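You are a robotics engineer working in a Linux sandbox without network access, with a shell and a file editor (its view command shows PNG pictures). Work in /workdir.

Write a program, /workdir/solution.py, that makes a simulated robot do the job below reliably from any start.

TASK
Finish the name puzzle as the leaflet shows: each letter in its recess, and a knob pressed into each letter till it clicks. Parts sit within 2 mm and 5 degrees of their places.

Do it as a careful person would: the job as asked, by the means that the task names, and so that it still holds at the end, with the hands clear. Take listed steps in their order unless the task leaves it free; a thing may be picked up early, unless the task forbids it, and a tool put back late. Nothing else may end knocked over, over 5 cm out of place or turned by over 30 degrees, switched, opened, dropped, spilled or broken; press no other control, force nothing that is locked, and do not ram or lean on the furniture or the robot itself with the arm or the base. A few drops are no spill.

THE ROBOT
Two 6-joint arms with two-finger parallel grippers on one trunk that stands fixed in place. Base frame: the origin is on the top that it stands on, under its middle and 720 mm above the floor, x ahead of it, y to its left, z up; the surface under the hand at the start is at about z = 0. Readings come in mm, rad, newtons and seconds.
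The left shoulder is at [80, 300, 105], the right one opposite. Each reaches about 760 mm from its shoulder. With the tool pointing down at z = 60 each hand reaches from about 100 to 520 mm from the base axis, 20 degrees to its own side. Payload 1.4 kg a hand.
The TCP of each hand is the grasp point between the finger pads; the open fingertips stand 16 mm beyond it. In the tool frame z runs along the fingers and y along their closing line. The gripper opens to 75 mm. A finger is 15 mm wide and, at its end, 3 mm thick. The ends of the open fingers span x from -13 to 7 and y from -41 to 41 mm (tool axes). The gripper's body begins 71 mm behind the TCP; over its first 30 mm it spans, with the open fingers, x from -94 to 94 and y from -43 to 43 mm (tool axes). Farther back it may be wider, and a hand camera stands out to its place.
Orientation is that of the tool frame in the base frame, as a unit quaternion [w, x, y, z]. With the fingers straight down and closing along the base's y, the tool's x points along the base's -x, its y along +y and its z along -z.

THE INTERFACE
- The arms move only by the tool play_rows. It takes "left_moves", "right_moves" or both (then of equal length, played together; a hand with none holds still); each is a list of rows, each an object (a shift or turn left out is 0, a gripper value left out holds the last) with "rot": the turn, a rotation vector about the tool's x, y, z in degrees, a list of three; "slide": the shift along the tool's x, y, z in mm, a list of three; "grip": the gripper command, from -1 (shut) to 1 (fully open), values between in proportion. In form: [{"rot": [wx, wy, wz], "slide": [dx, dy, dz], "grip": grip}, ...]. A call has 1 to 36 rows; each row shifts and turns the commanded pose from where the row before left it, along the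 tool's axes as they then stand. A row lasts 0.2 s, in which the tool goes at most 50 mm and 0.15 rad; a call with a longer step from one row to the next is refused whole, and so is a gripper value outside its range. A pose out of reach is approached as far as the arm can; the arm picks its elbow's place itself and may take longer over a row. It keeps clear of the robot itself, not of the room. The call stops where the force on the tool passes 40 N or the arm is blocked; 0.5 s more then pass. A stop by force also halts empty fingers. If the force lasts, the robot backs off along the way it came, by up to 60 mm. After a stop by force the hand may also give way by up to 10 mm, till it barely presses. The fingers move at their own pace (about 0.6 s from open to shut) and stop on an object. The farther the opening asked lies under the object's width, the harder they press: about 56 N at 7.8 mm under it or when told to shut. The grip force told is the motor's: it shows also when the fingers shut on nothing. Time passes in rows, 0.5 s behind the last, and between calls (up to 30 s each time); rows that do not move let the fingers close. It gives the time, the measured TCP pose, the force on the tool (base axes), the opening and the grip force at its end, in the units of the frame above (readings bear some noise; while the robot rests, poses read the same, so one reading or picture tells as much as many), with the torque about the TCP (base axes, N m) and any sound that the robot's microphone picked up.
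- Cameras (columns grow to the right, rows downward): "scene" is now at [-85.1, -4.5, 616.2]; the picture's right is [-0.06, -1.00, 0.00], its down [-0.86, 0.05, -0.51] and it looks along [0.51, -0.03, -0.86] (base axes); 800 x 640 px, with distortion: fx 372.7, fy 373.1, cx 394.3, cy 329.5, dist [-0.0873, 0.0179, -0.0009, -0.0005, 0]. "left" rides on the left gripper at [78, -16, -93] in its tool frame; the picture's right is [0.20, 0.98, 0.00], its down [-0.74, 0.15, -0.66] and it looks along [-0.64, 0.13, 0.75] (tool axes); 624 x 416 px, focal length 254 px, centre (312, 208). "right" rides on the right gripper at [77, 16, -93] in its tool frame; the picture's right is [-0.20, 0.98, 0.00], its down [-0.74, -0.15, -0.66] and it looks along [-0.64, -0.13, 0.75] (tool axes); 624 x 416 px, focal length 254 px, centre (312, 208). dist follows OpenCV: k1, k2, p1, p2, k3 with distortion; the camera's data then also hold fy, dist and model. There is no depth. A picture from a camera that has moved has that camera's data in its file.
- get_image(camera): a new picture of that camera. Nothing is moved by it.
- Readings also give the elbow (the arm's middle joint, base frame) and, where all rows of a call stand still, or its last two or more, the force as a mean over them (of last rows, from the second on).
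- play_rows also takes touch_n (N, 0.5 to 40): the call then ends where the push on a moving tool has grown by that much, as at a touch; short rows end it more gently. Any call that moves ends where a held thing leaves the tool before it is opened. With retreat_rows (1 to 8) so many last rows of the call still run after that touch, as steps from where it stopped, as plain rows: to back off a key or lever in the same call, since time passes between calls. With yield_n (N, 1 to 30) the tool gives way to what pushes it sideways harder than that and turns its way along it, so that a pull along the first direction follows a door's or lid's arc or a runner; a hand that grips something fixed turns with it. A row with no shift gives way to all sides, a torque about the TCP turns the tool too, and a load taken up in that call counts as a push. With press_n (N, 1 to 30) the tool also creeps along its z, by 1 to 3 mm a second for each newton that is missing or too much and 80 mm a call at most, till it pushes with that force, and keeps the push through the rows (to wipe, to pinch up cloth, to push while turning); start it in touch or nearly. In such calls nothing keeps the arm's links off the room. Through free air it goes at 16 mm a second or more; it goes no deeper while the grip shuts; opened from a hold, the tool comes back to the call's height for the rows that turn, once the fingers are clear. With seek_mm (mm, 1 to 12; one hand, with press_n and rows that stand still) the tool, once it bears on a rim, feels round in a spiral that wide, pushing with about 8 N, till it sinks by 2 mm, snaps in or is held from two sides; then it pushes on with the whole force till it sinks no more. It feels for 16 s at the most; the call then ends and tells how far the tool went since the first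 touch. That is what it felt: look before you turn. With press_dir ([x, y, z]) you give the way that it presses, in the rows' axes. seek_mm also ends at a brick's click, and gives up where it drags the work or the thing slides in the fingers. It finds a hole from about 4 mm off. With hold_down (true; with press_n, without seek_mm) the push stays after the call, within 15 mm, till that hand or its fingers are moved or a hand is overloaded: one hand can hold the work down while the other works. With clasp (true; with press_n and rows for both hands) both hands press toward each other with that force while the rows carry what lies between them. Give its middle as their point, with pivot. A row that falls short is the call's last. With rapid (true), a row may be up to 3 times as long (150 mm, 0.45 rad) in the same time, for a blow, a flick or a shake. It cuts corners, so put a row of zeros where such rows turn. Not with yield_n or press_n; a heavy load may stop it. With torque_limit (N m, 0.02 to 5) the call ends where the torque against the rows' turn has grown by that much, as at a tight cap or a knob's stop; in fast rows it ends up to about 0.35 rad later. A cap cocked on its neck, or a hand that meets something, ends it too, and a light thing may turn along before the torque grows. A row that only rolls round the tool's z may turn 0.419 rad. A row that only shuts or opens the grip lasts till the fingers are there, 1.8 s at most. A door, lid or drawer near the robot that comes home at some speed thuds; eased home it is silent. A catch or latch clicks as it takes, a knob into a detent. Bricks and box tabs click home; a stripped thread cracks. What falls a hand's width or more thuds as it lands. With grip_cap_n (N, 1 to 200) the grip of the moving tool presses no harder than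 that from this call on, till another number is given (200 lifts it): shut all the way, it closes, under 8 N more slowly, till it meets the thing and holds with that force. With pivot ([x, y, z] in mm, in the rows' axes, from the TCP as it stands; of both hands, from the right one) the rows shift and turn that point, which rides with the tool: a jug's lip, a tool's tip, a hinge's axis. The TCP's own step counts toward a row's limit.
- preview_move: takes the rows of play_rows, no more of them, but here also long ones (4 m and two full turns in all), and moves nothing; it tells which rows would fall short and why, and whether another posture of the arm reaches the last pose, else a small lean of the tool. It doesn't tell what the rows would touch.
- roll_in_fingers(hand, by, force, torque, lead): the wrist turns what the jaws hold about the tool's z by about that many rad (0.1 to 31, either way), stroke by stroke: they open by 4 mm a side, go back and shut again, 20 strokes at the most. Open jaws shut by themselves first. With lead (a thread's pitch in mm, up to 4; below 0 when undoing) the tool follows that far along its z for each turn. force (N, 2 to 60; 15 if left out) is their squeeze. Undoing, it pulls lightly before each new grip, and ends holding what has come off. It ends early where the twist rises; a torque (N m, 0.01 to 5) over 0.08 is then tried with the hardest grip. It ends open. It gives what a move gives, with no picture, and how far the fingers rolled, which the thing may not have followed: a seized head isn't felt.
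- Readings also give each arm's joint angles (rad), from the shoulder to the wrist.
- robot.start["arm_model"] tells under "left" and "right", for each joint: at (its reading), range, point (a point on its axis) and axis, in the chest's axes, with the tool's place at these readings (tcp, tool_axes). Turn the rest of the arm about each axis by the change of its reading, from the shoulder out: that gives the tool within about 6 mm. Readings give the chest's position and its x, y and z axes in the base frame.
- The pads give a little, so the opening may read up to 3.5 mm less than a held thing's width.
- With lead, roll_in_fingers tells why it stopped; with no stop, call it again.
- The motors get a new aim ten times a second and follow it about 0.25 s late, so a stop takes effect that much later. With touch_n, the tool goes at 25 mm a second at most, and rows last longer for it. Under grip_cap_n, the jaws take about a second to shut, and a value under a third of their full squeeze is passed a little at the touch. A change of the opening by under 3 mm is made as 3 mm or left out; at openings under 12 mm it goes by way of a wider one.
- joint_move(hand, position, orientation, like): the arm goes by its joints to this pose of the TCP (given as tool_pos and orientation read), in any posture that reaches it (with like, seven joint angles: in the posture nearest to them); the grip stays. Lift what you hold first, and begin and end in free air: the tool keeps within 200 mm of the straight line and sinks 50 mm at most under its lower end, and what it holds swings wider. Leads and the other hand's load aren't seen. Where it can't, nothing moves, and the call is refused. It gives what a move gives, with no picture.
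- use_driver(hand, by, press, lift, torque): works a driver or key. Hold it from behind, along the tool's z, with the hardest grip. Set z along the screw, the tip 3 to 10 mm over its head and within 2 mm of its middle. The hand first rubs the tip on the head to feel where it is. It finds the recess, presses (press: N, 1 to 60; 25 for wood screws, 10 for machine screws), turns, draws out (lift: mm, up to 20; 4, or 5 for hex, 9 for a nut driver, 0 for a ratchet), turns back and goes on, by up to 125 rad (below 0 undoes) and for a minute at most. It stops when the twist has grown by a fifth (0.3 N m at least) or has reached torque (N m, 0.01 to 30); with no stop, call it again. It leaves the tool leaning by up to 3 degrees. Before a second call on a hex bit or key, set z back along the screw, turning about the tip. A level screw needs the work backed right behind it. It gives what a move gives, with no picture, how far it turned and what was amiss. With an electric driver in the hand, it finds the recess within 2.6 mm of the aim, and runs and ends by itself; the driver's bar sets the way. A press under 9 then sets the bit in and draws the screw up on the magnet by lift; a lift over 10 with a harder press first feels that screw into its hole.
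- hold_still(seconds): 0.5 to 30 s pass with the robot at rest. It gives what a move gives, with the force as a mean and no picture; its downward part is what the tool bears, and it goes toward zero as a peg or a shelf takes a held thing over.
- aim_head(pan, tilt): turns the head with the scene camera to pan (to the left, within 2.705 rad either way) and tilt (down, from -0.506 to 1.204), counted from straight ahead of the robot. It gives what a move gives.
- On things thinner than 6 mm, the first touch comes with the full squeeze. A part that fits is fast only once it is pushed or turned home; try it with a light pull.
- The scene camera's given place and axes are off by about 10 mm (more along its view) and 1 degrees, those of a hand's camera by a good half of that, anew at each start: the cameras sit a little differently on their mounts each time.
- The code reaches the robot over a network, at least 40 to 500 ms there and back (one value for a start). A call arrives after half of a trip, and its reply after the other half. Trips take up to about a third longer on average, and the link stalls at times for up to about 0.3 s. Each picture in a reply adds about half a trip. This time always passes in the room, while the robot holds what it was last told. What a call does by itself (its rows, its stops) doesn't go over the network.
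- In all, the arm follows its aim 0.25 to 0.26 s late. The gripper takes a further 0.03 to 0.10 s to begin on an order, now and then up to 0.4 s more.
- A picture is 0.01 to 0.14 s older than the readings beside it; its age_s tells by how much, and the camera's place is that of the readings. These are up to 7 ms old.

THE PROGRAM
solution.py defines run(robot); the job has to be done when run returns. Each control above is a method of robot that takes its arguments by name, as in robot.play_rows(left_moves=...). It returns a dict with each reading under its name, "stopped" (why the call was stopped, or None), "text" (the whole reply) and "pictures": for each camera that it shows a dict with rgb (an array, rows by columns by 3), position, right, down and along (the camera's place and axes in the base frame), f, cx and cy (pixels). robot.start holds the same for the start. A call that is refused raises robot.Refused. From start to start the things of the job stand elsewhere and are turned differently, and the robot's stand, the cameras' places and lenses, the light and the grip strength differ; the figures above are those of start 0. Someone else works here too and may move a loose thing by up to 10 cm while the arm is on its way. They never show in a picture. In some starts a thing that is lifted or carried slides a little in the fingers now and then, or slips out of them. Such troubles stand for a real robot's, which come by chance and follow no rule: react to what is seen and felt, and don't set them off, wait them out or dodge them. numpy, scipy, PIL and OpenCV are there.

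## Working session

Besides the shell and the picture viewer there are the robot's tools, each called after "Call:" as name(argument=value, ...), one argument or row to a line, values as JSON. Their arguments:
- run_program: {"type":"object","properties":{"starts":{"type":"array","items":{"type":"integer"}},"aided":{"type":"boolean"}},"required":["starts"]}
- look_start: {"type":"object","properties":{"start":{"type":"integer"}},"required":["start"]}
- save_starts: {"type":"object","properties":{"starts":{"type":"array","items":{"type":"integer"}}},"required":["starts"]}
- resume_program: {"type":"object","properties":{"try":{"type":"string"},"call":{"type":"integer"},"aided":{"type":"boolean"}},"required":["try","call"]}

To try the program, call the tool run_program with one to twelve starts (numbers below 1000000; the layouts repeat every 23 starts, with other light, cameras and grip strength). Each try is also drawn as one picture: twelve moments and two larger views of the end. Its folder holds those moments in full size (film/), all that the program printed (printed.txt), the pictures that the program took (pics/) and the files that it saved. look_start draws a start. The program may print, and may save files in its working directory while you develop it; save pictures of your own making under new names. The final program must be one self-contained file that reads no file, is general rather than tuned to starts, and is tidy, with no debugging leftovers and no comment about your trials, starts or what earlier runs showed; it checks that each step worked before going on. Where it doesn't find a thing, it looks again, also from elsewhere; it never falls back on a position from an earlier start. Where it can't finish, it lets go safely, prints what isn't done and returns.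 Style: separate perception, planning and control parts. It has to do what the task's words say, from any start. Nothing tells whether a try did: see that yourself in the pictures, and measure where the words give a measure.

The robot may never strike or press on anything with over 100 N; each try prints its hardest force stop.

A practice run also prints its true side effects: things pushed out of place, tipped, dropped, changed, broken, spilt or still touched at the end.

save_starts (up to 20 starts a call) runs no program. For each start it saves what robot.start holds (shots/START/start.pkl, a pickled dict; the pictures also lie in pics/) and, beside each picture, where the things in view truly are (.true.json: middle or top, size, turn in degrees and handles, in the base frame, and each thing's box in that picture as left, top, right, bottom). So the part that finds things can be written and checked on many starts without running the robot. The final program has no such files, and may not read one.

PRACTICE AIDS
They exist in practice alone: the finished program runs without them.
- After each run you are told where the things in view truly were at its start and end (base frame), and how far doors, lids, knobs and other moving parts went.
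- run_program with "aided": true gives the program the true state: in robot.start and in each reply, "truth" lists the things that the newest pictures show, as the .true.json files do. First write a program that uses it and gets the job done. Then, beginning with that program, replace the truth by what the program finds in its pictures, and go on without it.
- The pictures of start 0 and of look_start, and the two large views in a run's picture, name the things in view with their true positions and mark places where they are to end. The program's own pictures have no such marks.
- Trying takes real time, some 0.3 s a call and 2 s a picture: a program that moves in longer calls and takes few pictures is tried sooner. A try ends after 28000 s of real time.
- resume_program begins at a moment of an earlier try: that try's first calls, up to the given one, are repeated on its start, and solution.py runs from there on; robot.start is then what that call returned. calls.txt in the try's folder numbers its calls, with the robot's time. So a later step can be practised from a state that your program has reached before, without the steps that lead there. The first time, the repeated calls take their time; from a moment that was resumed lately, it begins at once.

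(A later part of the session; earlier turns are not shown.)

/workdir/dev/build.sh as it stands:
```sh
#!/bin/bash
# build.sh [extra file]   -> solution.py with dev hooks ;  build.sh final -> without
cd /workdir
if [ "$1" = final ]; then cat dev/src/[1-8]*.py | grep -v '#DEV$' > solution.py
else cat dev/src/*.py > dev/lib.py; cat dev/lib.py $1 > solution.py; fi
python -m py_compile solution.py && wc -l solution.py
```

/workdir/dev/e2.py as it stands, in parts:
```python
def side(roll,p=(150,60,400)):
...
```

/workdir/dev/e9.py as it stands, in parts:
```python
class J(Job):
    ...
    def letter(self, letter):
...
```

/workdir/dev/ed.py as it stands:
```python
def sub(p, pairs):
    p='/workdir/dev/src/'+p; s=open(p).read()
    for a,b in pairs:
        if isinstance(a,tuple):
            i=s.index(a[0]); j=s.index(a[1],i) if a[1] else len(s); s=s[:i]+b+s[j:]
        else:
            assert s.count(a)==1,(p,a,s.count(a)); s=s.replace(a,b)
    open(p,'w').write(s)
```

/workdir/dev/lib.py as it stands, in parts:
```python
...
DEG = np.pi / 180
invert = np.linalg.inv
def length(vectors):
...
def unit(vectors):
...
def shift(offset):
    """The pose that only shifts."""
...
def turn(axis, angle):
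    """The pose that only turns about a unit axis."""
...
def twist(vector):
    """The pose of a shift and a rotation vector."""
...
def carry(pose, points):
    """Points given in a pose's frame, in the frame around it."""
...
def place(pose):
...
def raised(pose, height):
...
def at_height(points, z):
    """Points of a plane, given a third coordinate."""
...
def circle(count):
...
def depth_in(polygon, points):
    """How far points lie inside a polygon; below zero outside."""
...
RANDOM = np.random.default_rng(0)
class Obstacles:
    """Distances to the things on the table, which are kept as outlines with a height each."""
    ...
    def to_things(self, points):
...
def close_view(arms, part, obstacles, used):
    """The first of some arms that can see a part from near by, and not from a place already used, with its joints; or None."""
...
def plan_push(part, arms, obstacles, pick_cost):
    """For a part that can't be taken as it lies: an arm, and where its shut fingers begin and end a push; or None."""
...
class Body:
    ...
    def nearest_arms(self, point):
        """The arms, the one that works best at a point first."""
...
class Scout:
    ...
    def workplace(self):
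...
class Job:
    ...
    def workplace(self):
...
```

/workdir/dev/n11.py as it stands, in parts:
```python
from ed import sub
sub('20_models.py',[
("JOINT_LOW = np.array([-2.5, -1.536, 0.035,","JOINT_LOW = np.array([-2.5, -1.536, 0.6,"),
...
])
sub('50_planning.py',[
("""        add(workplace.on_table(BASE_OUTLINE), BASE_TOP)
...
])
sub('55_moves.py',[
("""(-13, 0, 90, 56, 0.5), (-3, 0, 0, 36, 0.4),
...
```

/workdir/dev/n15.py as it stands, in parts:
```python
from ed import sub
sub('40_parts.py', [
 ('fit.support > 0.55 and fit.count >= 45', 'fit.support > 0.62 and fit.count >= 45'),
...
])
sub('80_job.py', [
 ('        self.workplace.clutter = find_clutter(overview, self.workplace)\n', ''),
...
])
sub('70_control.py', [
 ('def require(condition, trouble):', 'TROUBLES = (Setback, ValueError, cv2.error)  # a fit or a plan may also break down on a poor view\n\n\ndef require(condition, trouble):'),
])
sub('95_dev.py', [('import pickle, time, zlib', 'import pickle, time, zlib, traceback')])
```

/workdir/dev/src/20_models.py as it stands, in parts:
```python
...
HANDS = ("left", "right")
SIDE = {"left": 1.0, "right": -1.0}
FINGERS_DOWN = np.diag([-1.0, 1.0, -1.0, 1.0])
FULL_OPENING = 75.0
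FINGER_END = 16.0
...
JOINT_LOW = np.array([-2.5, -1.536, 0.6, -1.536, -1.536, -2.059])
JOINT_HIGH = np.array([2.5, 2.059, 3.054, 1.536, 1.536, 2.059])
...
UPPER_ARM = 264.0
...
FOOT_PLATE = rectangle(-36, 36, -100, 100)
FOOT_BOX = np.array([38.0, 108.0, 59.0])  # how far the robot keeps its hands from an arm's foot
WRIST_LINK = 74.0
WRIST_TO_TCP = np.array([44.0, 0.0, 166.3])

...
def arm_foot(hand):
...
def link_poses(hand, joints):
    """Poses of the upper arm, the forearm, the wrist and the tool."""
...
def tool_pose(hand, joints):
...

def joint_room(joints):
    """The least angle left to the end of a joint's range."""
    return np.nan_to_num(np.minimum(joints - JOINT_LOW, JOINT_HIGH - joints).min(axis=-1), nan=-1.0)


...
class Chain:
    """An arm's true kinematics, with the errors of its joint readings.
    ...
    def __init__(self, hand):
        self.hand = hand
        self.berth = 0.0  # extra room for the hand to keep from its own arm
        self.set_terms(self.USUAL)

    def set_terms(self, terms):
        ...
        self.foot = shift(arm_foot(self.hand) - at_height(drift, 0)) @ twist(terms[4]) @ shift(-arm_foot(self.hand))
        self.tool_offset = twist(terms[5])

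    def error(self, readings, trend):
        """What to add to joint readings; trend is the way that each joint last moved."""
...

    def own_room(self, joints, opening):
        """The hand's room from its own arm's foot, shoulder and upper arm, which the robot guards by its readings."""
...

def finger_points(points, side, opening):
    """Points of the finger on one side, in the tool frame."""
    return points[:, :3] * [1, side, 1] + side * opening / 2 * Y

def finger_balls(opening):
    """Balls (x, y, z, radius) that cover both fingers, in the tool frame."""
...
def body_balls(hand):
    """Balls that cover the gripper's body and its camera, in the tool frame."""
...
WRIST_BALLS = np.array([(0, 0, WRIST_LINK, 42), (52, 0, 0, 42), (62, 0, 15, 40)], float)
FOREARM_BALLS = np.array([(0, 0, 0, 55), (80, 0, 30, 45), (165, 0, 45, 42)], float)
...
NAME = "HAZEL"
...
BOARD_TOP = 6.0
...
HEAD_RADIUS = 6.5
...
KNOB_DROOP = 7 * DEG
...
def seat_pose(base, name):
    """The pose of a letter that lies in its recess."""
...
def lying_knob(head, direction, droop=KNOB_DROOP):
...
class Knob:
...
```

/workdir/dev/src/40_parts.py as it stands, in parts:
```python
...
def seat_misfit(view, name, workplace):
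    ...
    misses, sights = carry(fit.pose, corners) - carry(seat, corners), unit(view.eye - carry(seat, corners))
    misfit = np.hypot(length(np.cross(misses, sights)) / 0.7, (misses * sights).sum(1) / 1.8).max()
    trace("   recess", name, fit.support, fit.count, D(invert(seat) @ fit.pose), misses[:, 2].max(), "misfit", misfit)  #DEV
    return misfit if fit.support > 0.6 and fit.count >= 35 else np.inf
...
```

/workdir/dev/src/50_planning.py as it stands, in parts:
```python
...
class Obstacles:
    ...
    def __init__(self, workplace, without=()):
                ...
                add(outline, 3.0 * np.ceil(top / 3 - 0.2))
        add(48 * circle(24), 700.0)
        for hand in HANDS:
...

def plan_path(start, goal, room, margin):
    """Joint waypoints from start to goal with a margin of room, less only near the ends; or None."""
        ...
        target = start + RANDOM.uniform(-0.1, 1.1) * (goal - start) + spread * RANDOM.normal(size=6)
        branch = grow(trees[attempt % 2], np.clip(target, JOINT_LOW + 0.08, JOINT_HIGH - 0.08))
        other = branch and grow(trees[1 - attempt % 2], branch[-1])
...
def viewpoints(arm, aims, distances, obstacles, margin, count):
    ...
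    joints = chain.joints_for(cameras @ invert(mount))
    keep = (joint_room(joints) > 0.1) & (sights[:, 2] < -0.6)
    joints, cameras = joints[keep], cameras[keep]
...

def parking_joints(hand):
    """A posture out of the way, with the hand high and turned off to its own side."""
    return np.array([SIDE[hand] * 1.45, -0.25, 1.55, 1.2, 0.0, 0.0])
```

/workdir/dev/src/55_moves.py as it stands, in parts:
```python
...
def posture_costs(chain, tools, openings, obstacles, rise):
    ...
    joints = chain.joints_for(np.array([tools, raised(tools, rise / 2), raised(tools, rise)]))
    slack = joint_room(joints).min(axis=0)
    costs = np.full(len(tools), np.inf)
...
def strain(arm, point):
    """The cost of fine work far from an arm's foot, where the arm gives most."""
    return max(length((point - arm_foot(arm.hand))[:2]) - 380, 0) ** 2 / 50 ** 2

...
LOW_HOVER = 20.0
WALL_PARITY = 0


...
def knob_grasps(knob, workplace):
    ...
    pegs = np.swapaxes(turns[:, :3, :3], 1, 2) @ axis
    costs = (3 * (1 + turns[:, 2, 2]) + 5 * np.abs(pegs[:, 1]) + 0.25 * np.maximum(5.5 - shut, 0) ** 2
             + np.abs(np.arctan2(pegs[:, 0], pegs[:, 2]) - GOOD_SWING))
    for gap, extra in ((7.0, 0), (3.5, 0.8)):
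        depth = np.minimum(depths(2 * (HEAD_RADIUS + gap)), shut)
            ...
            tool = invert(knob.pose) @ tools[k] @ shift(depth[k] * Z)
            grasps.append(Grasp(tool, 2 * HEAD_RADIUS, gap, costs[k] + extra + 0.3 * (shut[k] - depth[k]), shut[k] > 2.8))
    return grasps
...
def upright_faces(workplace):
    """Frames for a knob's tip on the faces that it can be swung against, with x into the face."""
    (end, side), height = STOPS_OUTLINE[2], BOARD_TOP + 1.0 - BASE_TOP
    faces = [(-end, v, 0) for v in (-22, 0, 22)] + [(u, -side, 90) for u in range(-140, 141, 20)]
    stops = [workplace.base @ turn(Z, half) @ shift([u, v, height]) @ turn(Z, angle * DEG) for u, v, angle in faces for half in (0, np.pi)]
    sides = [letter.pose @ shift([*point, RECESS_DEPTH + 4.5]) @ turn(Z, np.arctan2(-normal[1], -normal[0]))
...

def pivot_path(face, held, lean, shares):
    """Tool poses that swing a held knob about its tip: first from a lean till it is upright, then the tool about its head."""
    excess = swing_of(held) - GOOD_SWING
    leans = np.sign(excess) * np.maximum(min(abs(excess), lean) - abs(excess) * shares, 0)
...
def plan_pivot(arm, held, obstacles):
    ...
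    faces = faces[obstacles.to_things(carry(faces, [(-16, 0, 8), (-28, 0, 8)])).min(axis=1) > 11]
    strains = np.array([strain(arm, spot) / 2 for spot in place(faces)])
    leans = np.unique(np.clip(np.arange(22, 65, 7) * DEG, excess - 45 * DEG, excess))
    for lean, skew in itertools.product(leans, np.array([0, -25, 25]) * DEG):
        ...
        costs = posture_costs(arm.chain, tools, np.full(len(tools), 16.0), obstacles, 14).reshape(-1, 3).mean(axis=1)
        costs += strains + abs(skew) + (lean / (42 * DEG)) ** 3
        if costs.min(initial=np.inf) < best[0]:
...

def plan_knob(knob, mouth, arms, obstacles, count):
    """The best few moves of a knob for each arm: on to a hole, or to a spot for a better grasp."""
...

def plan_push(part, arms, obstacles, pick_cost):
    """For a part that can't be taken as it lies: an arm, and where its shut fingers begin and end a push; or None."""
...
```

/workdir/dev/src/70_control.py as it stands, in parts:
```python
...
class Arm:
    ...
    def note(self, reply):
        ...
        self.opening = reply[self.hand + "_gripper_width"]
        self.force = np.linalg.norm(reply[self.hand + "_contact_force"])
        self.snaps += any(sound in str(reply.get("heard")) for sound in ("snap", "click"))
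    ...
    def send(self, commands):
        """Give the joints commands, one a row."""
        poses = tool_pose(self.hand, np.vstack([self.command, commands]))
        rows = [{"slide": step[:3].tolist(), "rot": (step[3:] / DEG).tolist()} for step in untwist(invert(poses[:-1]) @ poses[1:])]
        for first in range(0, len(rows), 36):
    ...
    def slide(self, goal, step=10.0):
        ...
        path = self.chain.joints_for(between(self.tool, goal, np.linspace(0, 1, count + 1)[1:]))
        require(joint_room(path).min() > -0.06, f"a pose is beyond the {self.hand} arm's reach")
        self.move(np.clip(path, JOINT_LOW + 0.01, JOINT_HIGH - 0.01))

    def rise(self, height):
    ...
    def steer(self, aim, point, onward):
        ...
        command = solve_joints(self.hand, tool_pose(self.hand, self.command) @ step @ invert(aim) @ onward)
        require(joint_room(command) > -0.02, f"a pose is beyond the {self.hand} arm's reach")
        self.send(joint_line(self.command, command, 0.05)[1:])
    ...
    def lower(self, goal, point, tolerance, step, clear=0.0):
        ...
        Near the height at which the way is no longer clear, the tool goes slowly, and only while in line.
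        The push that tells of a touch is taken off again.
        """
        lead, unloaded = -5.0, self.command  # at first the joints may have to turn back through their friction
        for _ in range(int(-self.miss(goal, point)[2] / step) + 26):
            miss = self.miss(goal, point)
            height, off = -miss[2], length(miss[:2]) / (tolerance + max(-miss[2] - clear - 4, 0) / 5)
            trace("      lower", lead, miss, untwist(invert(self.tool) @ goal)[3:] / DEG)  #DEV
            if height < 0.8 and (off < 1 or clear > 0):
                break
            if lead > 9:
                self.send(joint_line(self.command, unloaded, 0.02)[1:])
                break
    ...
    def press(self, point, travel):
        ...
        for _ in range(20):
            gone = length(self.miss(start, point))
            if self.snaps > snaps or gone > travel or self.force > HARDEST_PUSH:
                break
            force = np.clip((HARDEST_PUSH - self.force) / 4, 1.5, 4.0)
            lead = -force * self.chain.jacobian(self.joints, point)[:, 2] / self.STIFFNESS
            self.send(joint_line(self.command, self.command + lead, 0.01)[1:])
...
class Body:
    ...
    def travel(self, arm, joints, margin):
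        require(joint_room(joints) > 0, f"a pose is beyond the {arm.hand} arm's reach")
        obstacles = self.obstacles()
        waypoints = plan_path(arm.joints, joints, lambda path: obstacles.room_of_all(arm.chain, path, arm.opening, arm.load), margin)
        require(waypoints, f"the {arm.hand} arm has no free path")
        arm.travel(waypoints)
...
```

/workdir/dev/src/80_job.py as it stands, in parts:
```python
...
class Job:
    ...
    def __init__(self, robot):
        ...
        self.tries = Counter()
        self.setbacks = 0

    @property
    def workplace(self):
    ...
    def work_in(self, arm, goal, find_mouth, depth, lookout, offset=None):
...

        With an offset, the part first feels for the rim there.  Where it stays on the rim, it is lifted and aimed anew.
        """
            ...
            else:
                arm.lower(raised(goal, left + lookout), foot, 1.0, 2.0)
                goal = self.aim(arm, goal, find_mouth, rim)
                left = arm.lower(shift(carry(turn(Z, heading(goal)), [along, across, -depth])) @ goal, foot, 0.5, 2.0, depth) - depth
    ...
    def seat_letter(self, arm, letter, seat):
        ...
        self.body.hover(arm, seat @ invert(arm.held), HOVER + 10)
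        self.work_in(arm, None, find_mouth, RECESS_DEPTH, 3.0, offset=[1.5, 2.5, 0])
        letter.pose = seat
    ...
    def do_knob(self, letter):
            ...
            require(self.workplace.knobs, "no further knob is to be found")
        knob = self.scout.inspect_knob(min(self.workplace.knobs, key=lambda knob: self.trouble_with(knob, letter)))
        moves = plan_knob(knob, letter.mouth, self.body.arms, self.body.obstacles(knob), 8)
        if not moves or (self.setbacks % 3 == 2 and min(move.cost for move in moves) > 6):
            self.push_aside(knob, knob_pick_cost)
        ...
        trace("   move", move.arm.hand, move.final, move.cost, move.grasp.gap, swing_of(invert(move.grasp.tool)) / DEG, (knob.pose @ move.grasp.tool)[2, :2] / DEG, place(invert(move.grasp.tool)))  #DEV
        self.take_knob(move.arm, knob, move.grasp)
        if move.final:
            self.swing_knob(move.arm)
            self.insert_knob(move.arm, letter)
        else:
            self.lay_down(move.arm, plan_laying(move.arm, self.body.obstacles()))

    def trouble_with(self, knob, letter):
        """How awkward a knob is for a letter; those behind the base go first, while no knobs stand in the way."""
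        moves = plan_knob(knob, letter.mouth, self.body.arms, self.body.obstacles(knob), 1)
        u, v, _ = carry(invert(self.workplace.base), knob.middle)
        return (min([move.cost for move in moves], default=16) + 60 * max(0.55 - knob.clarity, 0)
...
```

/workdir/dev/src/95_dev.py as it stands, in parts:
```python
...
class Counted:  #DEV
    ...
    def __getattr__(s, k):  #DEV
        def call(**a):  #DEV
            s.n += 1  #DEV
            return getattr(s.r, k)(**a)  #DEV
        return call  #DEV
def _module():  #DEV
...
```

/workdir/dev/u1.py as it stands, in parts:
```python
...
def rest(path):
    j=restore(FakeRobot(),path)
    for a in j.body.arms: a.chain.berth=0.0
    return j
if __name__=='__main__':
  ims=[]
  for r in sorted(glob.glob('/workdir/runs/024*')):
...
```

```bash
cd /workdir/dev && python - <<'EOF'
from ed import sub
sub('20_models.py',[
('''WRIST_LINK = 74.0
''','''TRUNK_RADIUS = 48.0
WRIST_LINK = 74.0
'''),
('''SIDE = {"left": 1.0, "right": -1.0}
''','''SIDE = {"left": 1.0, "right": -1.0}
OTHER = {"left": "right", "right": "left"}
'''),
('''def joint_room(joints):
    """The least angle left to the end of a joint's range."""
    return np.nan_to_num(np.minimum(joints - JOINT_LOW, JOINT_HIGH - joints).min(axis=-1), nan=-1.0)
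''','''def joint_room(joints, low=JOINT_LOW, high=JOINT_HIGH):
    """The least angle left to the end of a joint's range."""
    return np.nan_to_num(np.minimum(joints - low, high - joints).min(axis=-1), nan=-1.0)


def parking_joints(hand):
    """A posture out of the way, with the hand high and turned off to its own side."""
    return np.array([SIDE[hand] * 1.45, -0.25, 1.55, 1.2, 0.0, 0.0])


def to_foot(hand, points):
    return length(np.maximum(np.abs(points - arm_foot(hand)) - FOOT_BOX, 0))


def to_upper_arm(pose, points):
    """The distances of points to a shoulder and its upper arm."""
    local = carry(invert(pose), points)
    return np.minimum(length(local + 4 * Z) - 50, length(local - np.clip(local[..., 2:], 0, UPPER_ARM) * Z) - 30)
'''),
('''        self.tool_offset = twist(terms[5])
''','''        self.tool_offset = twist(terms[5])
        self.limits = JOINT_LOW + np.maximum(self.offset, 0), JOINT_HIGH + np.minimum(self.offset, 0)  # they hold for readings too
'''),
(('    def own_room(self, joints, opening):','\n\ndef finger_points'),'''    def joint_room(self, joints):
        return joint_room(joints, *self.limits)

    def own_room(self, joints, opening):
        """The arm's room from the robot itself, whose other arm is parked.  The robot guards that by its readings."""
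        upper, fore, wrist, tool = link_poses(self.hand, joints - self.offset)
        other = OTHER[self.hand]
        parked = link_poses(other, parking_joints(other))[0]

        def room(link, balls, margin):
            points = carry(link, balls[:, :3])
            gaps = [length(points[..., :2]) - TRUNK_RADIUS, to_foot(other, points), to_upper_arm(parked, points) - margin]
            if link is tool:
                gaps += [to_foot(self.hand, points), to_upper_arm(upper, points)]
            return (np.min(gaps, axis=0) - balls[:, 3]).min(axis=-1)
        hand_balls = np.vstack([body_balls(self.hand), finger_balls(opening)])
        rooms = room(tool, hand_balls, 2), room(wrist, WRIST_BALLS, 24), room(fore, FOREARM_BALLS[1:], 24)
        return np.min(rooms, axis=0) - 3 - self.berth
'''),
("# extra room for the hand to keep from its own arm","# extra room to keep from the robot itself"),
])
sub('40_parts.py',[
('''    misfit = np.hypot(length(np.cross(misses, sights)) / 0.7, (misses * sights).sum(1) / 1.8).max()
''','''    nearer = (misses * sights).sum(1)  # a letter can lie too high, but not too low
    misfit = np.hypot(length(np.cross(misses, sights)) / 0.7, np.maximum(nearer / 1.8, -nearer / 3.5)).max()
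''')])
sub('50_planning.py',[
("add(48 * circle(24), 700.0)","add(TRUNK_RADIUS * circle(24), 700.0)"),
("def plan_path(start, goal, room, margin):","def plan_path(start, goal, limits, room, margin):"),
("np.clip(target, JOINT_LOW + 0.08, JOINT_HIGH - 0.08)","np.clip(target, limits[0] + 0.08, limits[1] - 0.08)"),
("keep = (joint_room(joints) > 0.1)","keep = (chain.joint_room(joints) > 0.1)"),
(('\n\ndef parking_joints',None),'\n\n'),
])
sub('55_moves.py',[
("slack = joint_room(joints).min(axis=0)","slack = chain.joint_room(joints).min(axis=0)"),
("WALL_PARITY = 0\n",""),
(('    stops = [workplace.base @ turn(Z, half)','\n\ndef pivot_path'),'''    return np.array([workplace.base @ turn(Z, half) @ shift([u, v, height]) @ turn(Z, angle * DEG)
                     for u, v, angle in faces for half in (0, np.pi)])
'''),
('''"""Frames for a knob's tip on the faces that it can be swung against, with x into the face."""''','''"""Frames for a knob's tip on the faces of the stops round the base, with x into the face."""'''),
])
sub('70_control.py',[
('''self.force = np.linalg.norm(reply[self.hand + "_contact_force"])''','''self.force = np.array(reply[self.hand + "_contact_force"])'''),
('''        poses = tool_pose(self.hand, np.vstack([self.command, commands]))
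''','''        commands = np.clip(commands, JOINT_LOW + 0.003, JOINT_HIGH - 0.003)
        poses = tool_pose(self.hand, np.vstack([self.command, commands]))
'''),
('''        require(joint_room(path).min() > -0.06, f"a pose is beyond the {self.hand} arm's reach")
        self.move(np.clip(path, JOINT_LOW + 0.01, JOINT_HIGH - 0.01))
''','''        require(self.chain.joint_room(path).min() > -0.06, f"a pose is beyond the {self.hand} arm's reach")
        self.move(np.clip(path, *self.chain.limits))
'''),
('''require(joint_room(command) > -0.02,''','''require(joint_room(command) > -0.05,'''),
('''        The push that tells of a touch is taken off again.
        """
        lead, unloaded = -5.0, self.command  # at first the joints may have to turn back through their friction
        for _ in range(int(-self.miss(goal, point)[2] / step) + 26):''','''        A touch shows in the force and in how far the command has gone on alone; its push is taken off again.
        """
        lead, unloaded, idle = -3.0, self.command, self.force[2]
        for _ in range(int(-self.miss(goal, point)[2] / step) + 30):'''),
('''            if lead > 9:
''','''            if lead > 2 and lead + 1.5 * (self.force[2] - idle) > 18:
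'''),
('''trace("      lower", lead, miss, untwist''','''trace("      lower", lead, miss, self.force[2] - idle, untwist'''),
('''            gone = length(self.miss(start, point))
            if self.snaps > snaps or gone > travel or self.force > HARDEST_PUSH:
                break
            force = np.clip((HARDEST_PUSH - self.force) / 4, 1.5, 4.0)
''','''            gone, spare = length(self.miss(start, point)), HARDEST_PUSH - length(self.force)
            if self.snaps > snaps or gone > travel or spare < 0:
                break
            force = np.clip(spare / 4, 1.5, 4.0)
'''),
('''require(joint_room(joints) > 0, f"a pose''','''require(arm.chain.joint_room(joints) > 0, f"a pose'''),
('''        waypoints = plan_path(arm.joints, joints, lambda path: obstacles.room_of_all(arm.chain, path, arm.opening, arm.load), margin)
''','''        waypoints = plan_path(arm.joints, joints, arm.chain.limits,
                              lambda path: obstacles.room_of_all(arm.chain, path, arm.opening, arm.load), margin)
'''),
])
sub('95_dev.py',[
('''            s.n += 1  #DEV
''','''            s.n += 1  #DEV
            if s.n > 2400: raise RuntimeError("too many calls")  #DEV
''')])
EOF
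tail -12 src/50_planning.py; grep -n "joint_room\|\.force" src/*.py
```

```text
    for arm in arms:
        joints, cameras = viewpoints(arm, cells, (170, 290), obstacles, 20, 6000)
        options += [(arm, posture) for posture in joints]
        seen.append(coverage(arm.lens, cameras, cells, 310))
    seen, chosen = np.vstack(seen), []
    while seen.sum(1).max(initial=0) > 1:
        best = seen.sum(1).argmax()
        chosen.append((*options[best], cells[seen[best]].mean(axis=0)))
        cells, seen = cells[~seen[best]], seen[:, ~seen[best]]
    return chosen


src/20_models.py:69:def joint_room(joints, low=JOINT_LOW, high=JOINT_HIGH):
src/20_models.py:145:    def joint_room(self, joints):
src/20_models.py:146:        return joint_room(joints, *self.limits)
src/50_planning.py:144:    keep = (chain.joint_room(joints) > 0.1) & (sights[:, 2] < -0.6)
src/55_moves.py:51:    slack = chain.joint_room(joints).min(axis=0)
src/70_control.py:49:        self.force = np.array(reply[self.hand + "_contact_force"])
src/70_control.py:178:        require(self.chain.joint_room(path).min() > -0.06, f"a pose is beyond the {self.hand} arm's reach")
src/70_control.py:196:        require(joint_room(command) > -0.05, f"a pose is beyond the {self.hand} arm's reach")
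src/70_control.py:211:        lead, unloaded, idle = -3.0, self.command, self.force[2]
src/70_control.py:215:            trace("      lower", lead, miss, self.force[2] - idle, untwist(invert(self.tool) @ goal)[3:] / DEG)  #DEV
src/70_control.py:218:            if lead > 2 and lead + 1.5 * (self.force[2] - idle) > 18:
src/70_control.py:234:            gone, spare = length(self.miss(start, point)), HARDEST_PUSH - length(self.force)
src/70_control.py:240:            trace("      press", self.miss(start, point), self.force)  #DEV
src/70_control.py:262:        require(arm.chain.joint_room(joints) > 0, f"a pose is beyond the {arm.hand} arm's reach")
```

```bash
cd /workdir/dev && python - <<'EOF'
from ed import sub
sub('70_control.py',[
("lead, unloaded, idle = -3.0, self.command, self.force[2]","lead, unloaded = -3.0, self.command"),
("lead + 1.5 * (self.force[2] - idle) > 18:","lead + 1.5 * self.force[2] > 19:"),
("miss, self.force[2] - idle, untwist","miss, self.force[2], untwist"),
])
sub('55_moves.py',[
(('def plan_knob(knob, mouth','def plan_push'),'''def insertion_costs(mouth, arms, obstacles):
    """What it costs each arm to put a well held knob into a hole."""
    return {arm: plan_insertion(arm, GOOD_HOLD, mouth, obstacles)[0] for arm in arms}


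def plan_knob(knob, endings, obstacles, count, detour):
    """The best few moves of a knob for each arm: on to its hole or, at the cost of a detour, to a spot for a better grasp."""
    relay, moves = detour + min(endings.values()), []
    for arm, ending in endings.items():
        for grasp, cost in zip(*knob_picks(arm, knob, obstacles, count)):
            held, onward = invert(grasp.tool), ending if grasp.exact else np.inf
            if onward < relay and not is_in_line(held):
                onward += plan_pivot(arm, held, obstacles)[0]
            moves.append(Move(arm, grasp, None, onward < relay, cost + min(onward, relay)))
    return moves


def onward_costs(held_poses, endings, obstacles):
    """What it costs to take a knob again and put it in, once it is let go at each of some poses on the board."""
    poses = lying_knob(at_height(place(held_poses), BOARD_TOP + HEAD_RADIUS), np.arctan2(held_poses[:, 1, 2], held_poses[:, 0, 2]))
    grasps = [grasp for grasp in knob_grasps(Knob(poses[0]), obstacles.workplace) if grasp.exact and grasp.gap > 5]
    costs = np.full(len(poses), np.inf)
    for grasp, (arm, ending) in itertools.product(sorted(grasps, key=lambda grasp: grasp.cost)[:10], endings.items()):
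        openings = np.full(len(poses), grasp.width + 2 * grasp.gap)
        taking = posture_costs(arm.chain, raised(poses, 2.5) @ grasp.tool, openings, obstacles, LOW_HOVER)
        costs = np.minimum(costs, taking + grasp.cost + ending + strain(arm, place(poses)) / 2)
    return costs


def plan_laying(arm, obstacles, endings=None):
    """The tool pose at which a held part lies on the board at a free spot, a knob handy for its hole; or None."""
    spots = free_spots(obstacles, 34)
    if not spots:
        return None
    if isinstance(arm.part, Knob):
        tilt = np.copysign(np.pi / 2 - KNOB_DROOP, swing_of(arm.held)) - swing_of(arm.held)
    else:
        tilt = -swing_of(arm.held @ FINGERS_DOWN)
    turns = attitudes(np.arange(0, 360, 20) * DEG, [tilt, np.clip(tilt, -25 * DEG, 20 * DEG)], [0])
    shell = carry(arm.held, arm.part.shell)
    lowest = carry(turns, np.vstack([shell, fingertips(arm.opening)]))[..., 2].min(axis=1)
    turns = shift(-at_height(carry(turns, shell.mean(axis=0)), lowest)) @ turns
    tools = (shift(spots)[:, None] @ turns).reshape(-1, 4, 4)
    costs = posture_costs(arm.chain, raised(tools, 3), np.full(len(tools), arm.opening + 10), obstacles, HOVER)
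    costs += 8 * np.abs(np.arcsin(tools[:, 2, 0]) + tilt) + np.repeat(0.2 * np.arange(len(spots)), len(turns))
    costs += RANDOM.uniform(0, 0.5, len(tools))
    if endings:
        costs += np.minimum(onward_costs(tools @ arm.held, endings, obstacles), 50)
    return tools[costs.argmin()] if np.isfinite(costs.min()) else None


'''),
('''    return max(length((point - arm_foot(arm.hand))[:2]) - 380, 0) ** 2 / 50 ** 2''','''    return np.maximum(length((point - arm_foot(arm.hand))[..., :2]) - 380, 0) ** 2 / 50 ** 2'''),
('''    strains = np.array([strain(arm, spot) / 2 for spot in place(faces)])
''',''),
('''costs += strains + abs(skew)''','''costs += strain(arm, place(faces)) / 2 + abs(skew)'''),
('''    costs = (3 * (1 + turns[:, 2, 2]) + 5 * np.abs(pegs[:, 1]) + 0.25 * np.maximum(5.5 - shut, 0) ** 2
             + np.abs(np.arctan2(pegs[:, 0], pegs[:, 2]) - GOOD_SWING))
''','''    swings = np.arctan2(pegs[:, 0], pegs[:, 2])
    costs = 3 * (1 + turns[:, 2, 2]) + 5 * np.abs(pegs[:, 1]) + 0.25 * np.maximum(5.5 - shut, 0) ** 2 + np.abs(swings - GOOD_SWING)
    exact = (shut > 2.8) & (swings > -15 * DEG)  # swung back further, the head hides the peg
'''),
('''0.3 * (shut[k] - depth[k]), shut[k] > 2.8))''','''0.3 * (shut[k] - depth[k]), exact[k]))'''),
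])
sub('80_job.py',[
('''        self.setbacks = 0

    @property''','''        self.setbacks = self.relays = 0  # how many of each there have been in a row

    @property'''),
('''        knob = self.scout.inspect_knob(min(self.workplace.knobs, key=lambda knob: self.trouble_with(knob, letter)))
        moves = plan_knob(knob, letter.mouth, self.body.arms, self.body.obstacles(knob), 8)
''','''        endings = insertion_costs(letter.mouth, self.body.arms, self.body.obstacles())
        knob = self.scout.inspect_knob(min(self.workplace.knobs, key=lambda knob: self.trouble_with(knob, endings)))
        moves = plan_knob(knob, endings, self.body.obstacles(knob), 8, 6 + 3 * self.relays)
'''),
('''        self.take_knob(move.arm, knob, move.grasp)
        if move.final:''','''        self.take_knob(move.arm, knob, move.grasp)
        self.relays = 0 if move.final else self.relays + 1
        if move.final:'''),
('''            self.lay_down(move.arm, plan_laying(move.arm, self.body.obstacles()))

    def trouble_with(self, knob, letter):
        """How awkward a knob is for a letter; those behind the base go first, while no knobs stand in the way."""
        moves = plan_knob(knob, letter.mouth, self.body.arms, self.body.obstacles(knob), 1)
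''','''            self.lay_down(move.arm, plan_laying(move.arm, self.body.obstacles(), endings))

    def trouble_with(self, knob, endings):
        """How awkward a knob is for a hole; those behind the base go first, while no knobs stand in the way."""
        moves = plan_knob(knob, endings, self.body.obstacles(knob), 2, 6 + 3 * self.relays)
'''),
(('''        With an offset, the part first feels''','''            else:
                arm.lower(raised(goal, left + lookout)'''),'''        With an offset, the part first feels for the rim there, or else opposite.
        Where it stays on the rim, it is lifted and aimed anew.
        """
        goal, rim, left = self.aim(arm, goal, find_mouth, None), None, 0.0
        offsets = [] if offset is None else [offset, -offset]
        for along, across in self.AIMS:
            foot = carry(arm.held, arm.part.foot)
            arm.slide(raised(goal, left + lookout + 4))
            if rim is None and offsets:
                left = arm.lower(raised(goal @ shift(offsets.pop(0)), -depth), foot, 1.2, 2.5, depth) - depth
                if left < -3.2:
                    trace("   no rim", left)  #DEV
                    left = 0.0
                    continue
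'''),
("offset=[1.5, 2.5, 0])","offset=np.array([1.5, 3.5, 0]))"),
])
EOF
./build.sh; sed -n '/def work_in/,/does not go in/p' src/80_job.py
```

```text
2631 solution.py
    def work_in(self, arm, goal, find_mouth, depth, lookout, offset=None):
        """Lower the held part from over a hole to some depth in it, with a last look from a small height.

        With an offset, the part first feels for the rim there, or else opposite.
        Where it stays on the rim, it is lifted and aimed anew.
        """
        goal, rim, left = self.aim(arm, goal, find_mouth, None), None, 0.0
        offsets = [] if offset is None else [offset, -offset]
        for along, across in self.AIMS:
            foot = carry(arm.held, arm.part.foot)
            arm.slide(raised(goal, left + lookout + 4))
            if rim is None and offsets:
                left = arm.lower(raised(goal @ shift(offsets.pop(0)), -depth), foot, 1.2, 2.5, depth) - depth
                if left < -3.2:
                    trace("   no rim", left)  #DEV
                    left = 0.0
                    continue
            else:
                arm.lower(raised(goal, left + lookout), foot, 1.0, 2.0)
                goal = self.aim(arm, goal, find_mouth, rim)
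                left = arm.lower(shift(carry(turn(Z, heading(goal)), [along, across, -depth])) @ goal, foot, 0.5, 2.0, depth) - depth
                if left < -2.7:
                    trace("   in", left, along, across)  #DEV
                    return
            trace("   left", left)  #DEV
            require(left < 6, f"something lies in the way of the {arm.part.name}")
            if rim is None or left > 0:
                rim = arm.tool
            else:
                left = 0.0
        raise Setback(f"the {arm.part.name} does not go in")
```

```bash
cd /workdir/dev && python - <<'EOF'
s=open('u1.py').read()
s=s.replace("    for a in j.body.arms: a.chain.berth=0.0\n","    for a in j.body.arms:\n        a.chain.berth=0.0; a.chain.limits=JOINT_LOW + np.maximum(a.chain.offset, 0), JOINT_HIGH + np.minimum(a.chain.offset, 0)\n    j.relays=getattr(j,'relays',0)\n")
open('u1.py','w').write(s)
EOF
for s in 50 52 54 56; do echo == $s; grep -h "=====\|checkpoint\| move \|SETBACK\| push" ../runs/026_start$s/trace.txt | sed 's/^\[[0-9]*\] *//' | cut -c1-80 | awk '/do_knob/{f=1} f' | tr '\n' '|' | cut -c1-2600; echo; done
```

```text
== 50
===== do_knob H 1214.40|move right True 4.06 7.00 67.00 [15.79  0.  ] [-1.01  0.   10.33]|checkpoint 1174|===== do_knob A 1482.40|move right True 4.49 7.00 67.00 [15.79  0.  ] [-1.01  0.   10.33]|checkpoint 1361|===== do_knob Z 1693.00|push left [396.83 296.17   9.74] [339.83 296.17   9.74] [ 0.67 -0.   -0.74]|checkpoint 1395|===== do_knob Z 1759.80|move left True 6.61 7.00 67.11 [15.55 -9.95] [-0.97  0.   13.18]|SETBACK the knob is sliding out of the fingers|checkpoint 1472|===== do_knob Z 1865.90|move right True 2.66 7.00 75.00 [ 7.97 -0.  ] [ 0.09 -0.   10.12]|checkpoint 1599|===== do_knob E 2027.30|move right False 19.23 7.00 120.21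 [-35.03 -17.71] [ 6.09  0.   14.69]|SETBACK something is in the way of the fingers|checkpoint 1628|===== do_knob E 2097.20|move left False 10.48 7.00 -104.09 [22.95  9.95] [-2.   0.  11.1]|checkpoint 1676|===== do_knob E 2177.00|move right True 3.78 7.00 75.00 [7.97 0.  ] [ 0.09 -0.   10.12]|checkpoint 1761|===== do_knob L 2304.50|move right True 9.96 7.00 115.00 [-30.36   0.  ] [5.44 0.   9.5 ]|SETBACK the right arm was stopped: out of reach|checkpoint 1772|===== do_knob L 2353.90|move right True 10.11 7.00 115.11 [-29.9    9.95] [ 5.37  0.   12.71]|SETBACK the right arm was stopped: out of reach|checkpoint 1783|===== do_knob L 2405.30|push right [109.59 204.96   2.89] [109.59 183.96   2.89] [ 0.    0.34 -0.94]|SETBACK the right arm was stopped: out of reach|checkpoint 1795|===== do_knob L 2465.20|move right True 10.21 7.00 115.00 [-30.36   0.  ] [5.44 0.   9.5 ]|SETBACK the right arm was stopped: out of reach|checkpoint 1807|===== do_knob L 2521.30|move right True 9.98 7.00 115.11 [-29.9    9.95] [ 5.37  0.   12.71]|SETBACK the right arm was stopped: out of reach|checkpoint 1818|===== do_knob L 2574.30|push right [109.45 204.67   2.89] [109.45 183.67   2.89] [ 0.    0.34 -0.94]|SETBACK the right arm was stopped: out of reach|checkpoint 1831|===== do_knob L 2632.80|move right True 10.94 3.50 115.00 [-30.36   0.  ] [5.44 0.   9.5 ]|SETBACK the right arm was stopped: out of reach|checkpoint 1843|===== do_knob L 2683.20|move right True 11.84 7.00 123.11 [-36.27   9.95] [ 6.26  0.   11.88]|SETBACK the right arm was stopped: out of reach|checkpoint 1853|===== do_knob L 2731.40|push right [100.06 201.73   2.89] [110.56 183.54   2.89] [-0.17  0.3  -0.94]|SETBACK the right arm was stopped: out of reach|checkpoint 1863|===== do_knob L 2790.00|move right True 12.44 3.50 123.11 [-36.27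   9.95] [ 6.26  0.   11.07]|SETBACK the right arm was stopped: out of reach|checkpoint 1875|

== 52
===== do_knob H 1758.90|move left True 0.70 7.00 11.65 [-11.91   0.  ] [ 2.86 -0.    9.5 ]|checkpoint 1098|===== do_knob A 1845.50|move left True 3.73 7.00 67.00 [15.79  0.  ] [-1.01  0.   10.33]|checkpoint 1201|===== do_knob Z 2016.40|move right False 7.82 7.00 67.00 [15.79  0.  ] [-1.01 -0.   10.33]|checkpoint 1248|===== do_knob Z 2096.20|move right False 7.88 7.00 75.00 [ 7.97 -0.  ] [ 0.09 -0.   10.12]|checkpoint 1296|===== do_knob Z 2166.50|move right False 7.88 7.00 75.00 [7.97 0.  ] [ 0.09  0.   10.12]|checkpoint 1341|===== do_knob Z 2227.80|move right False 7.88 7.00 75.00 [7.97 0.  ] [ 0.09 -0.   10.12]|checkpoint 1389|===== do_knob Z 2297.40|move right False 7.89 7.00 75.00 [ 7.97 -0.  ] [ 0.09 -0.   10.12]|checkpoint 1434|===== do_knob Z 2366.40|move right False 7.88 7.00 75.00 [7.97 0.  ] [ 0.09  0.   10.12]|checkpoint 1483|===== do_knob Z 2432.20|move right False 7.88 7.00 75.00 [ 7.97 -0.  ] [ 0.09 -0.   10.12]|checkpoint 1527|===== do_knob Z 2497.00|move right False 7.88 7.00 75.00 [ 7.97 -0.  ] [ 0.09 -0.   10.12]|checkpoint 1577|===== do_knob Z 2572.00|move right False 7.88 7.00 75.00 [7.97 0.  ] [ 0.09 -0.   10.12]|checkpoint 1629|===== do_knob Z 2641.40|move right False 7.88 7.00 75.00 [ 7.97 -0.  ] [ 0.09  0.   10.12]|checkpoint 1675|===== do_knob E 2708.60|move right True 4.86 7.00 67.00 [15.79  0.  ] [-1.01 -0.   10.33]|SETBACK the knob does not swing into line|checkpoint 1845|===== do_knob E 2944.70|move left True 2.64 7.00 67.00 [15.79  0.  ] [-1.01 -0.   10.33]|checkpoint 1946|===== do_knob L 3107.90|move left False 7.96 7.00 -59.00 [-23.3  -0. ] [ 4.45  0.   10.11]|checkpoint 2023|===== do_knob L 3224.90|move right True 3.51 7.00 67.00 [15.79 -0.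  ] [-1.01  0.   10.33]|checkpoint 2125|

== 54
===== do_knob H 862.60|move left True 3.43 7.00 67.00 [15.79  0.  ] [-1.01  0.   10.33]|checkpoint 712|===== do_knob A 997.60|move left False 7.99 7.00 -59.00 [-23.3  -0. ] [ 4.45  0.   10.11]|checkpoint 778|===== do_knob A 1080.70|move right False 7.93 7.00 75.00 [7.97 0.  ] [ 0.09  0.   10.12]|checkpoint 827|===== do_knob A 1148.80|move right False 7.93 7.00 75.00 [ 7.97 -0.  ] [ 0.09  0.   10.12]|checkpoint 882|===== do_knob A 1237.70|move right False 7.93 7.00 75.00 [ 7.97 -0.  ] [ 0.09 -0.   10.12]|checkpoint 938|===== do_knob A 1326.80|move right False 7.93 7.00 75.00 [7.97 0.  ] [ 0.09 -0.   10.12]|checkpoint 990|===== do_knob A 1414.60|move right False 7.93 7.00 75.00 [7.97 0.  ] [ 0.09 -0.   10.12]|checkpoint 1041|===== do_knob A 1500.50|move right False 7.93 7.00 75.00 [ 7.97 -0.  ] [ 0.09 -0.   10.12]|checkpoint 1093|===== do_knob A 1585.50|move right False 7.93 7.00 75.00 [ 7.97 -0.  ] [ 0.09  0.   10.12]|checkpoint 1148|===== do_knob A 1674.30|move right False 7.93 7.00 75.00 [ 7.97 -0.  ] [ 0.09  0.   10.12]|checkpoint 1200|===== do_knob A 1759.00|move right False 7.93 7.00 75.00 [ 7.97 -0.  ] [ 0.09  0.   10.12]|checkpoint 1258|===== do_knob Z 1852.00|move right True 3.86 7.00 67.00 [15.79  0.  ] [-1.01 -0.   10.33]|checkpoint 1348|===== do_knob E 1950.70|move right True 4.74 7.00 99.00 [-15.79  -0.  ] [ 3.41  0.   10.33]|SETBACK the knob does not swing into line|checkpoint 1597|===== do_knob E 2204.90|move right True 3.32 7.00 91.00 [-7.97  0.  ] [ 2.31 -0.   10.12]|SETBACK the knob does not swing into line|checkpoint 1823|===== do_knob E 2469.70|move right True 2.44 7.00 75.00 [7.97 0.  ] [ 0.09  0.   10.12]|SETBACK the knob does not swing into line|checkpoint 2036|===== do_knob E 2731.40|move right True 2.22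 7.00 67.00 [15.79 -0.  ] [-1.01 -0.   10.33]|SETBACK the knob does not swing into line|checkpoint 2233|===== do_knob E 2939.20|move right True 2.36 7.00 75.00 [ 7.97 -0.  ] [ 0.09  0.   10.12]|SETBACK the knob does not swing into line|checkpoint 2443|===== do_knob E 3170.50|move right True 2.85 7.00 83.00 [ 0. -0.] [ 1.2 -0.   9.5]|SETBACK the knob does not swing into line|checkpoint 2667|===== do_knob E 3441.70|move right False 8.75 7.00 -75.00 [-7.97  0.  ] [ 2.31  0.   10.12]|checkpoint 2712|===== do_knob E 3497.30|move right True 2.37 7.00 67.00 [15.79  0.  ] [-1.01 -0.   10.33]|SETBACK the knob does not swing into line|checkpoint 2909|===== do_knob E 3741.10|move right True 2.39 7.00 67.00 [15.79  0.  ] [-1.01  0.   10.33]|SETBACK the knob does not swing into line|checkpoint 3110|===== do_knob E 3993.00|move right True 2.39 7.0

== 56
===== do_knob H 1390.00|move right False 8.13 7.00 91.00 [-7.97 -0.  ] [ 2.31  0.   10.12]|checkpoint 1143|===== do_knob H 1442.60|move right False 7.82 7.00 67.00 [15.79  0.  ] [-1.01 -0.   10.33]|checkpoint 1190|===== do_knob H 1496.10|move right False 7.83 7.00 67.00 [15.79  0.  ] [-1.01 -0.   10.33]|checkpoint 1235|===== do_knob H 1548.10|move right False 7.95 7.00 75.00 [ 7.97 -0.  ] [ 0.09 -0.   10.12]|checkpoint 1283|===== do_knob H 1606.90|move right False 7.88 7.00 75.00 [ 7.97 -0.  ] [ 0.09  0.   10.12]|checkpoint 1331|===== do_knob H 1659.40|move right False 7.88 7.00 75.00 [7.97 0.  ] [ 0.09  0.   10.12]|checkpoint 1377|===== do_knob H 1712.00|move right False 7.88 7.00 75.00 [7.97 0.  ] [ 0.09 -0.   10.12]|checkpoint 1425|===== do_knob H 1772.30|move right False 7.87 7.00 75.00 [7.97 0.  ] [ 0.09 -0.   10.12]|checkpoint 1474|===== do_knob H 1828.20|move right False 7.87 7.00 75.00 [7.97 0.  ] [ 0.09  0.   10.12]|checkpoint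 1524|===== do_knob H 1882.30|move right False 7.87 7.00 75.00 [7.97 0.  ] [ 0.09  0.   10.12]|checkpoint 1573|===== do_knob A 1942.40|move right False 7.92 7.00 75.00 [7.97 0.  ] [ 0.09  0.   10.12]|checkpoint 1622|===== do_knob A 1998.20|move right False 7.99 7.00 75.00 [ 7.97 -0.  ] [ 0.09 -0.   10.12]|checkpoint 1674|===== do_knob A 2083.50|move left False 7.99 7.00 -59.00 [-23.3  -0. ] [ 4.45 -0.   10.11]|checkpoint 1722|===== do_knob A 2154.10|move right False 7.98 7.00 75.00 [ 7.97 -0.  ] [ 0.09 -0.   10.12]|checkpoint 1768|===== do_knob A 2218.60|move left False 7.99 7.00 -59.00 [-23.3   0. ] [ 4.45 -0.   10.11]|checkpoint 1816|===== do_knob A 2284.50|move left False 7.99 7.00 -59.00 [-23.3   0. ] [ 4.45  0.   10.11]|checkpoint 1863|===== do_knob A 2333.30|move right False 7.98 7.00 75.00 [7.97 0.  ] [ 0.09 -0.   10.12]|checkpoint 1911|===== do_knob A 2400.60|move right False 7.92 7.00 75.00 [ 7.97 -0.  ] [ 0.09 -0.   10.12]|checkpoint 1958|===== do_knob A 2453.00|move right False 7.92 7.00 75.00 [ 7.97 -0.  ] [ 0.09  0.   10.12]|checkpoint 2005|===== do_knob A 2513.10|move right False 7.91 7.00 75.00 [ 7.97 -0.  ] [ 0.09 -0.   10.12]|checkpoint 2052|===== do_knob Z 2563.60|move right True 3.14 7.00 75.00 [ 7.97 -0.  ] [ 0.09  0.   10.12]|checkpoint 2193|===== do_knob E 2709.90|move right True 3.86 7.00 75.00 [7.97 0.  ] [ 0.09 -0.   10.12]|checkpoint 2299|===== do_knob L 2848.90|move left False 8.77 7.00 -99.00 [15.79  0.  ] [-1.01  0.   10.33]|checkpoint 2346|===== do_knob L 2914.20|move right True 2.84 7.00 75.00 [7.97 0.  ] [ 0.09  0.   10.12]|checkpoint 2474|
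```

```bash
cd /workdir/dev && cat > v9.py <<'EOF'
from u1 import *
import sys
def sim(j,knob,letter,verbose=False):
    W=j.workplace; arms=j.body.arms; relays=0; log=[]
    for step in range(6):
        endings=insertion_costs(letter.mouth,arms,j.body.obstacles())
        moves=plan_knob(knob,endings,j.body.obstacles(knob),8,6+3*relays)
        if not moves:
            plan=plan_push(knob,arms,j.body.obstacles(knob),knob_pick_cost)
            if not plan: return log+['STUCK']
            a,s,e=plan; way=place(e)-place(s); knob.pose=shift(way-7*unit(way))@knob.pose
            knob.pose=raised(knob.pose,W.floor(place(knob.pose))+6.5-knob.pose[2,3]); log.append(f'push {a.hand[0]} {way[:2].round()}'); continue
        m=min(moves,key=lambda m:m.cost); a=m.arm; held=invert(m.grasp.tool)
        log.append(f"{a.hand[0]} {'final' if m.final else 'relay'} {m.cost:.1f} sw {swing_of(held)/DEG:.0f}")
        if m.final: return log
        a.part,a.held,a.opening=knob,shift(place(held)*[1,0,1])@turn(Y,swing_of(held)),11.0
        t=plan_laying(a,j.body.obstacles(),endings); p=t@a.held; a.part=None
        knob.pose=lying_knob(at_height(place(p),12.5),np.arctan2(p[1,2],p[0,2])); relays+=1
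        log.append(f"-> {place(knob.pose)[:2].round()} {np.arctan2(p[1,2],p[0,2])/DEG:.0f}")
    return log+['LOOP']
if __name__=='__main__':
  for s,ck,n in ((50,1772,'L'),(52,1248,'Z'),(54,827,'A'),(56,1190,'H'),(56,1622,'A')):
    j=rest(f'/workdir/runs/026_start{s}/ck{ck}.pkl')
    for k in list(j.workplace.knobs):
        t=time.time(); p=k.pose
        print(s,n,place(k.pose).round(),sim(j,k,j.workplace.letters[n]),round(time.time()-t,1)); k.pose=p
EOF
python v9.py
```

```text
50 L [109. 189.   6.] ['l relay 11.4 sw -107', '-> [188.  37.] -120', 'r final 3.8 sw 75'] 2.2
52 Z [246. 615.   6.] ['l relay 8.0 sw -59', '-> [193.  55.] -140', 'l final 3.5 sw 75'] 1.9
52 Z [116. 345.   6.] ['push l [ 0. 57.]', 'l final 8.9 sw 88'] 4.1
52 Z [185.  -2.  12.] ['r relay 7.9 sw 75', '-> [194. -13.] 140', 'l final 3.3 sw 67'] 2.4
54 A [ 203. -264.   12.] ['r relay 8.5 sw -91', '-> [191. -56.] 120', 'l final 4.0 sw 75'] 2.9
54 A [ 301. -286.   12.] ['r relay 8.8 sw 107', '-> [193.  70.] 180', 'l final 3.9 sw 75'] 2.2
54 A [395. 468.   6.] ['push l [-57.   0.]', 'l relay 10.2 sw 124', '-> [189. -56.] 100', 'l final 3.9 sw 75'] 4.5
54 A [184.  15.  13.] ['r relay 7.9 sw 83', '-> [194.  10.] 180', 'l final 3.9 sw 75'] 2.1
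56 H [381. 392.  12.] ['l relay 13.2 sw 128', '-> [195.  47.] 60', 'l final 3.4 sw 67'] 2.3
56 H [196. 359.  13.] ['l relay 9.3 sw -99', '-> [203.  56.] -140', 'l final 3.7 sw 75'] 1.6
56 H [168. 425.  12.] ['l relay 8.8 sw -99', '-> [204.  95.] -160', 'l final 3.7 sw 75'] 1.6
56 H [199.  -2.  12.] ['r relay 7.9 sw 75', '-> [204. -10.] 160', 'l final 3.8 sw 75'] 2.4
56 H [194. -66.  13.] ['r relay 7.9 sw 76', '-> [204.  50.] 160', 'l final 3.8 sw 75'] 2.3
56 A [381. 392.  12.] ['l relay 13.2 sw 128', '-> [192. -70.] 20', 'l final 3.7 sw 75'] 1.6
56 A [196. 359.  13.] ['l relay 9.4 sw -99', '-> [204. 115.] -160', 'l final 3.7 sw 75'] 1.5
56 A [168. 425.  12.] ['l relay 8.8 sw -99', '-> [193. -71.] 40', 'l final 3.8 sw 75'] 1.7
56 A [194.  54.  12.] ['l relay 8.0 sw -59', '-> [194.  49.] 40', 'l final 3.2 sw 67'] 1.9
56 A [193.  -4.  11.] ['r relay 8.1 sw 83', '-> [204.  -5.] -160', 'l final 3.8 sw 75'] 1.6
```

```bash
cd /workdir/dev && cat > v10.py <<'EOF'
from v9 import *
import sys
rng=np.random.default_rng(int(sys.argv[1]))
j=rest('/workdir/runs/026_start53/'+sorted(os.listdir('/workdir/runs/026_start53'))[1]) if 0 else rest(glob.glob('/workdir/runs/026_start53/ck*.pkl')[0])
for a in j.body.arms: a.chain.set_terms(Chain.USUAL); a.part=None
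for it in range(int(sys.argv[2])):
    yb=[-50,50,150,250][it%4]
    W=j.body.workplace=Workplace(shift([295,yb,18])@turn(Z,-np.pi/2))
    n=rng.integers(5)
    for k,l in enumerate(W.letters.values()): l.pose=seat_pose(W.base,l.name); l.seated=True; l.has_knob=k<n
    while True:
        p=carry(W.base,[rng.uniform(-470,470),rng.uniform(-190,125),0])
        pose=lying_knob(at_height(p,W.floor(p)+6.5),rng.uniform(0,6.28)); k=Knob(pose)
        sh=carry(pose,k.shell)
        if np.ptp(W.floor(sh))==0 and W.floor(p)<7 and Obstacles(W).to_things(at_height(sh,3)).min()>1 and all(depth_in(arm_foot(h)[:2]+FOOT_PLATE,sh).max()<-2 for h in HANDS): break
    W.knobs=[k]; t=time.time()
    view=close_view(j.body.nearest_arms(k.middle),k,j.body.obstacles(),[])
    log=sim(j,k,W.letters[NAME[n]])
    print(yb,NAME[n],p[:2].round(),round(np.arctan2(pose[1,2],pose[0,2])/DEG),'NOVIEW' if view is None else '',log,round(time.time()-t,1),flush=True)
EOF
(timeout 500 python v10.py 1 130 > o0.txt &  timeout 500 python v10.py 2 130 > o1.txt; wait); cat o0.txt o1.txt | wc -l; cat o0.txt o1.txt | grep "STUCK\|LOOP\|NOVIEW"; cat o0.txt o1.txt | grep -c push; cat o0.txt o1.txt | grep "relay.*relay"
```

```text
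260
150 E [ 110. -231.] 109  ['STUCK'] 4.6
-50 L [113. 266.] 24  ['STUCK'] 3.5
-50 A [409. 305.] -111  ['STUCK'] 1.7
250 L [416. 359.] 146  ['STUCK'] 1.5
50 A [403. 251.] -14  ['STUCK'] 1.4
250 E [412. 390.] 61  ['STUCK'] 1.7
50 E [ 418. -388.] 15  ['STUCK'] 2.2
150 A [416. 364.] 140  ['STUCK'] 1.5
-50 L [ 404. -304.] 81  ['STUCK'] 1.5
150 Z [106. 213.] 76  ['STUCK'] 4.6
50 Z [403. -93.] -71  ['STUCK'] 1.6
250 Z [409. 244.] 82  ['STUCK'] 1.7
250 A [414. 666.] 160  ['STUCK'] 1.4
50 Z [410. 409.] -20  ['STUCK'] 1.6
250 A [408. 185.] -104  ['STUCK'] 1.8
-50 H [ 408. -360.] 5  ['STUCK'] 1.4
250 Z [412. 454.] 124  ['STUCK'] 1.7
50 E [ 406. -319.] 61  ['STUCK'] 1.6
150 A [ 416. -286.] 88  ['STUCK'] 3.1
50 H [ 419. -230.] 13  ['STUCK'] 1.7
-50 L [418. -83.] -6  ['STUCK'] 2.0
6
```

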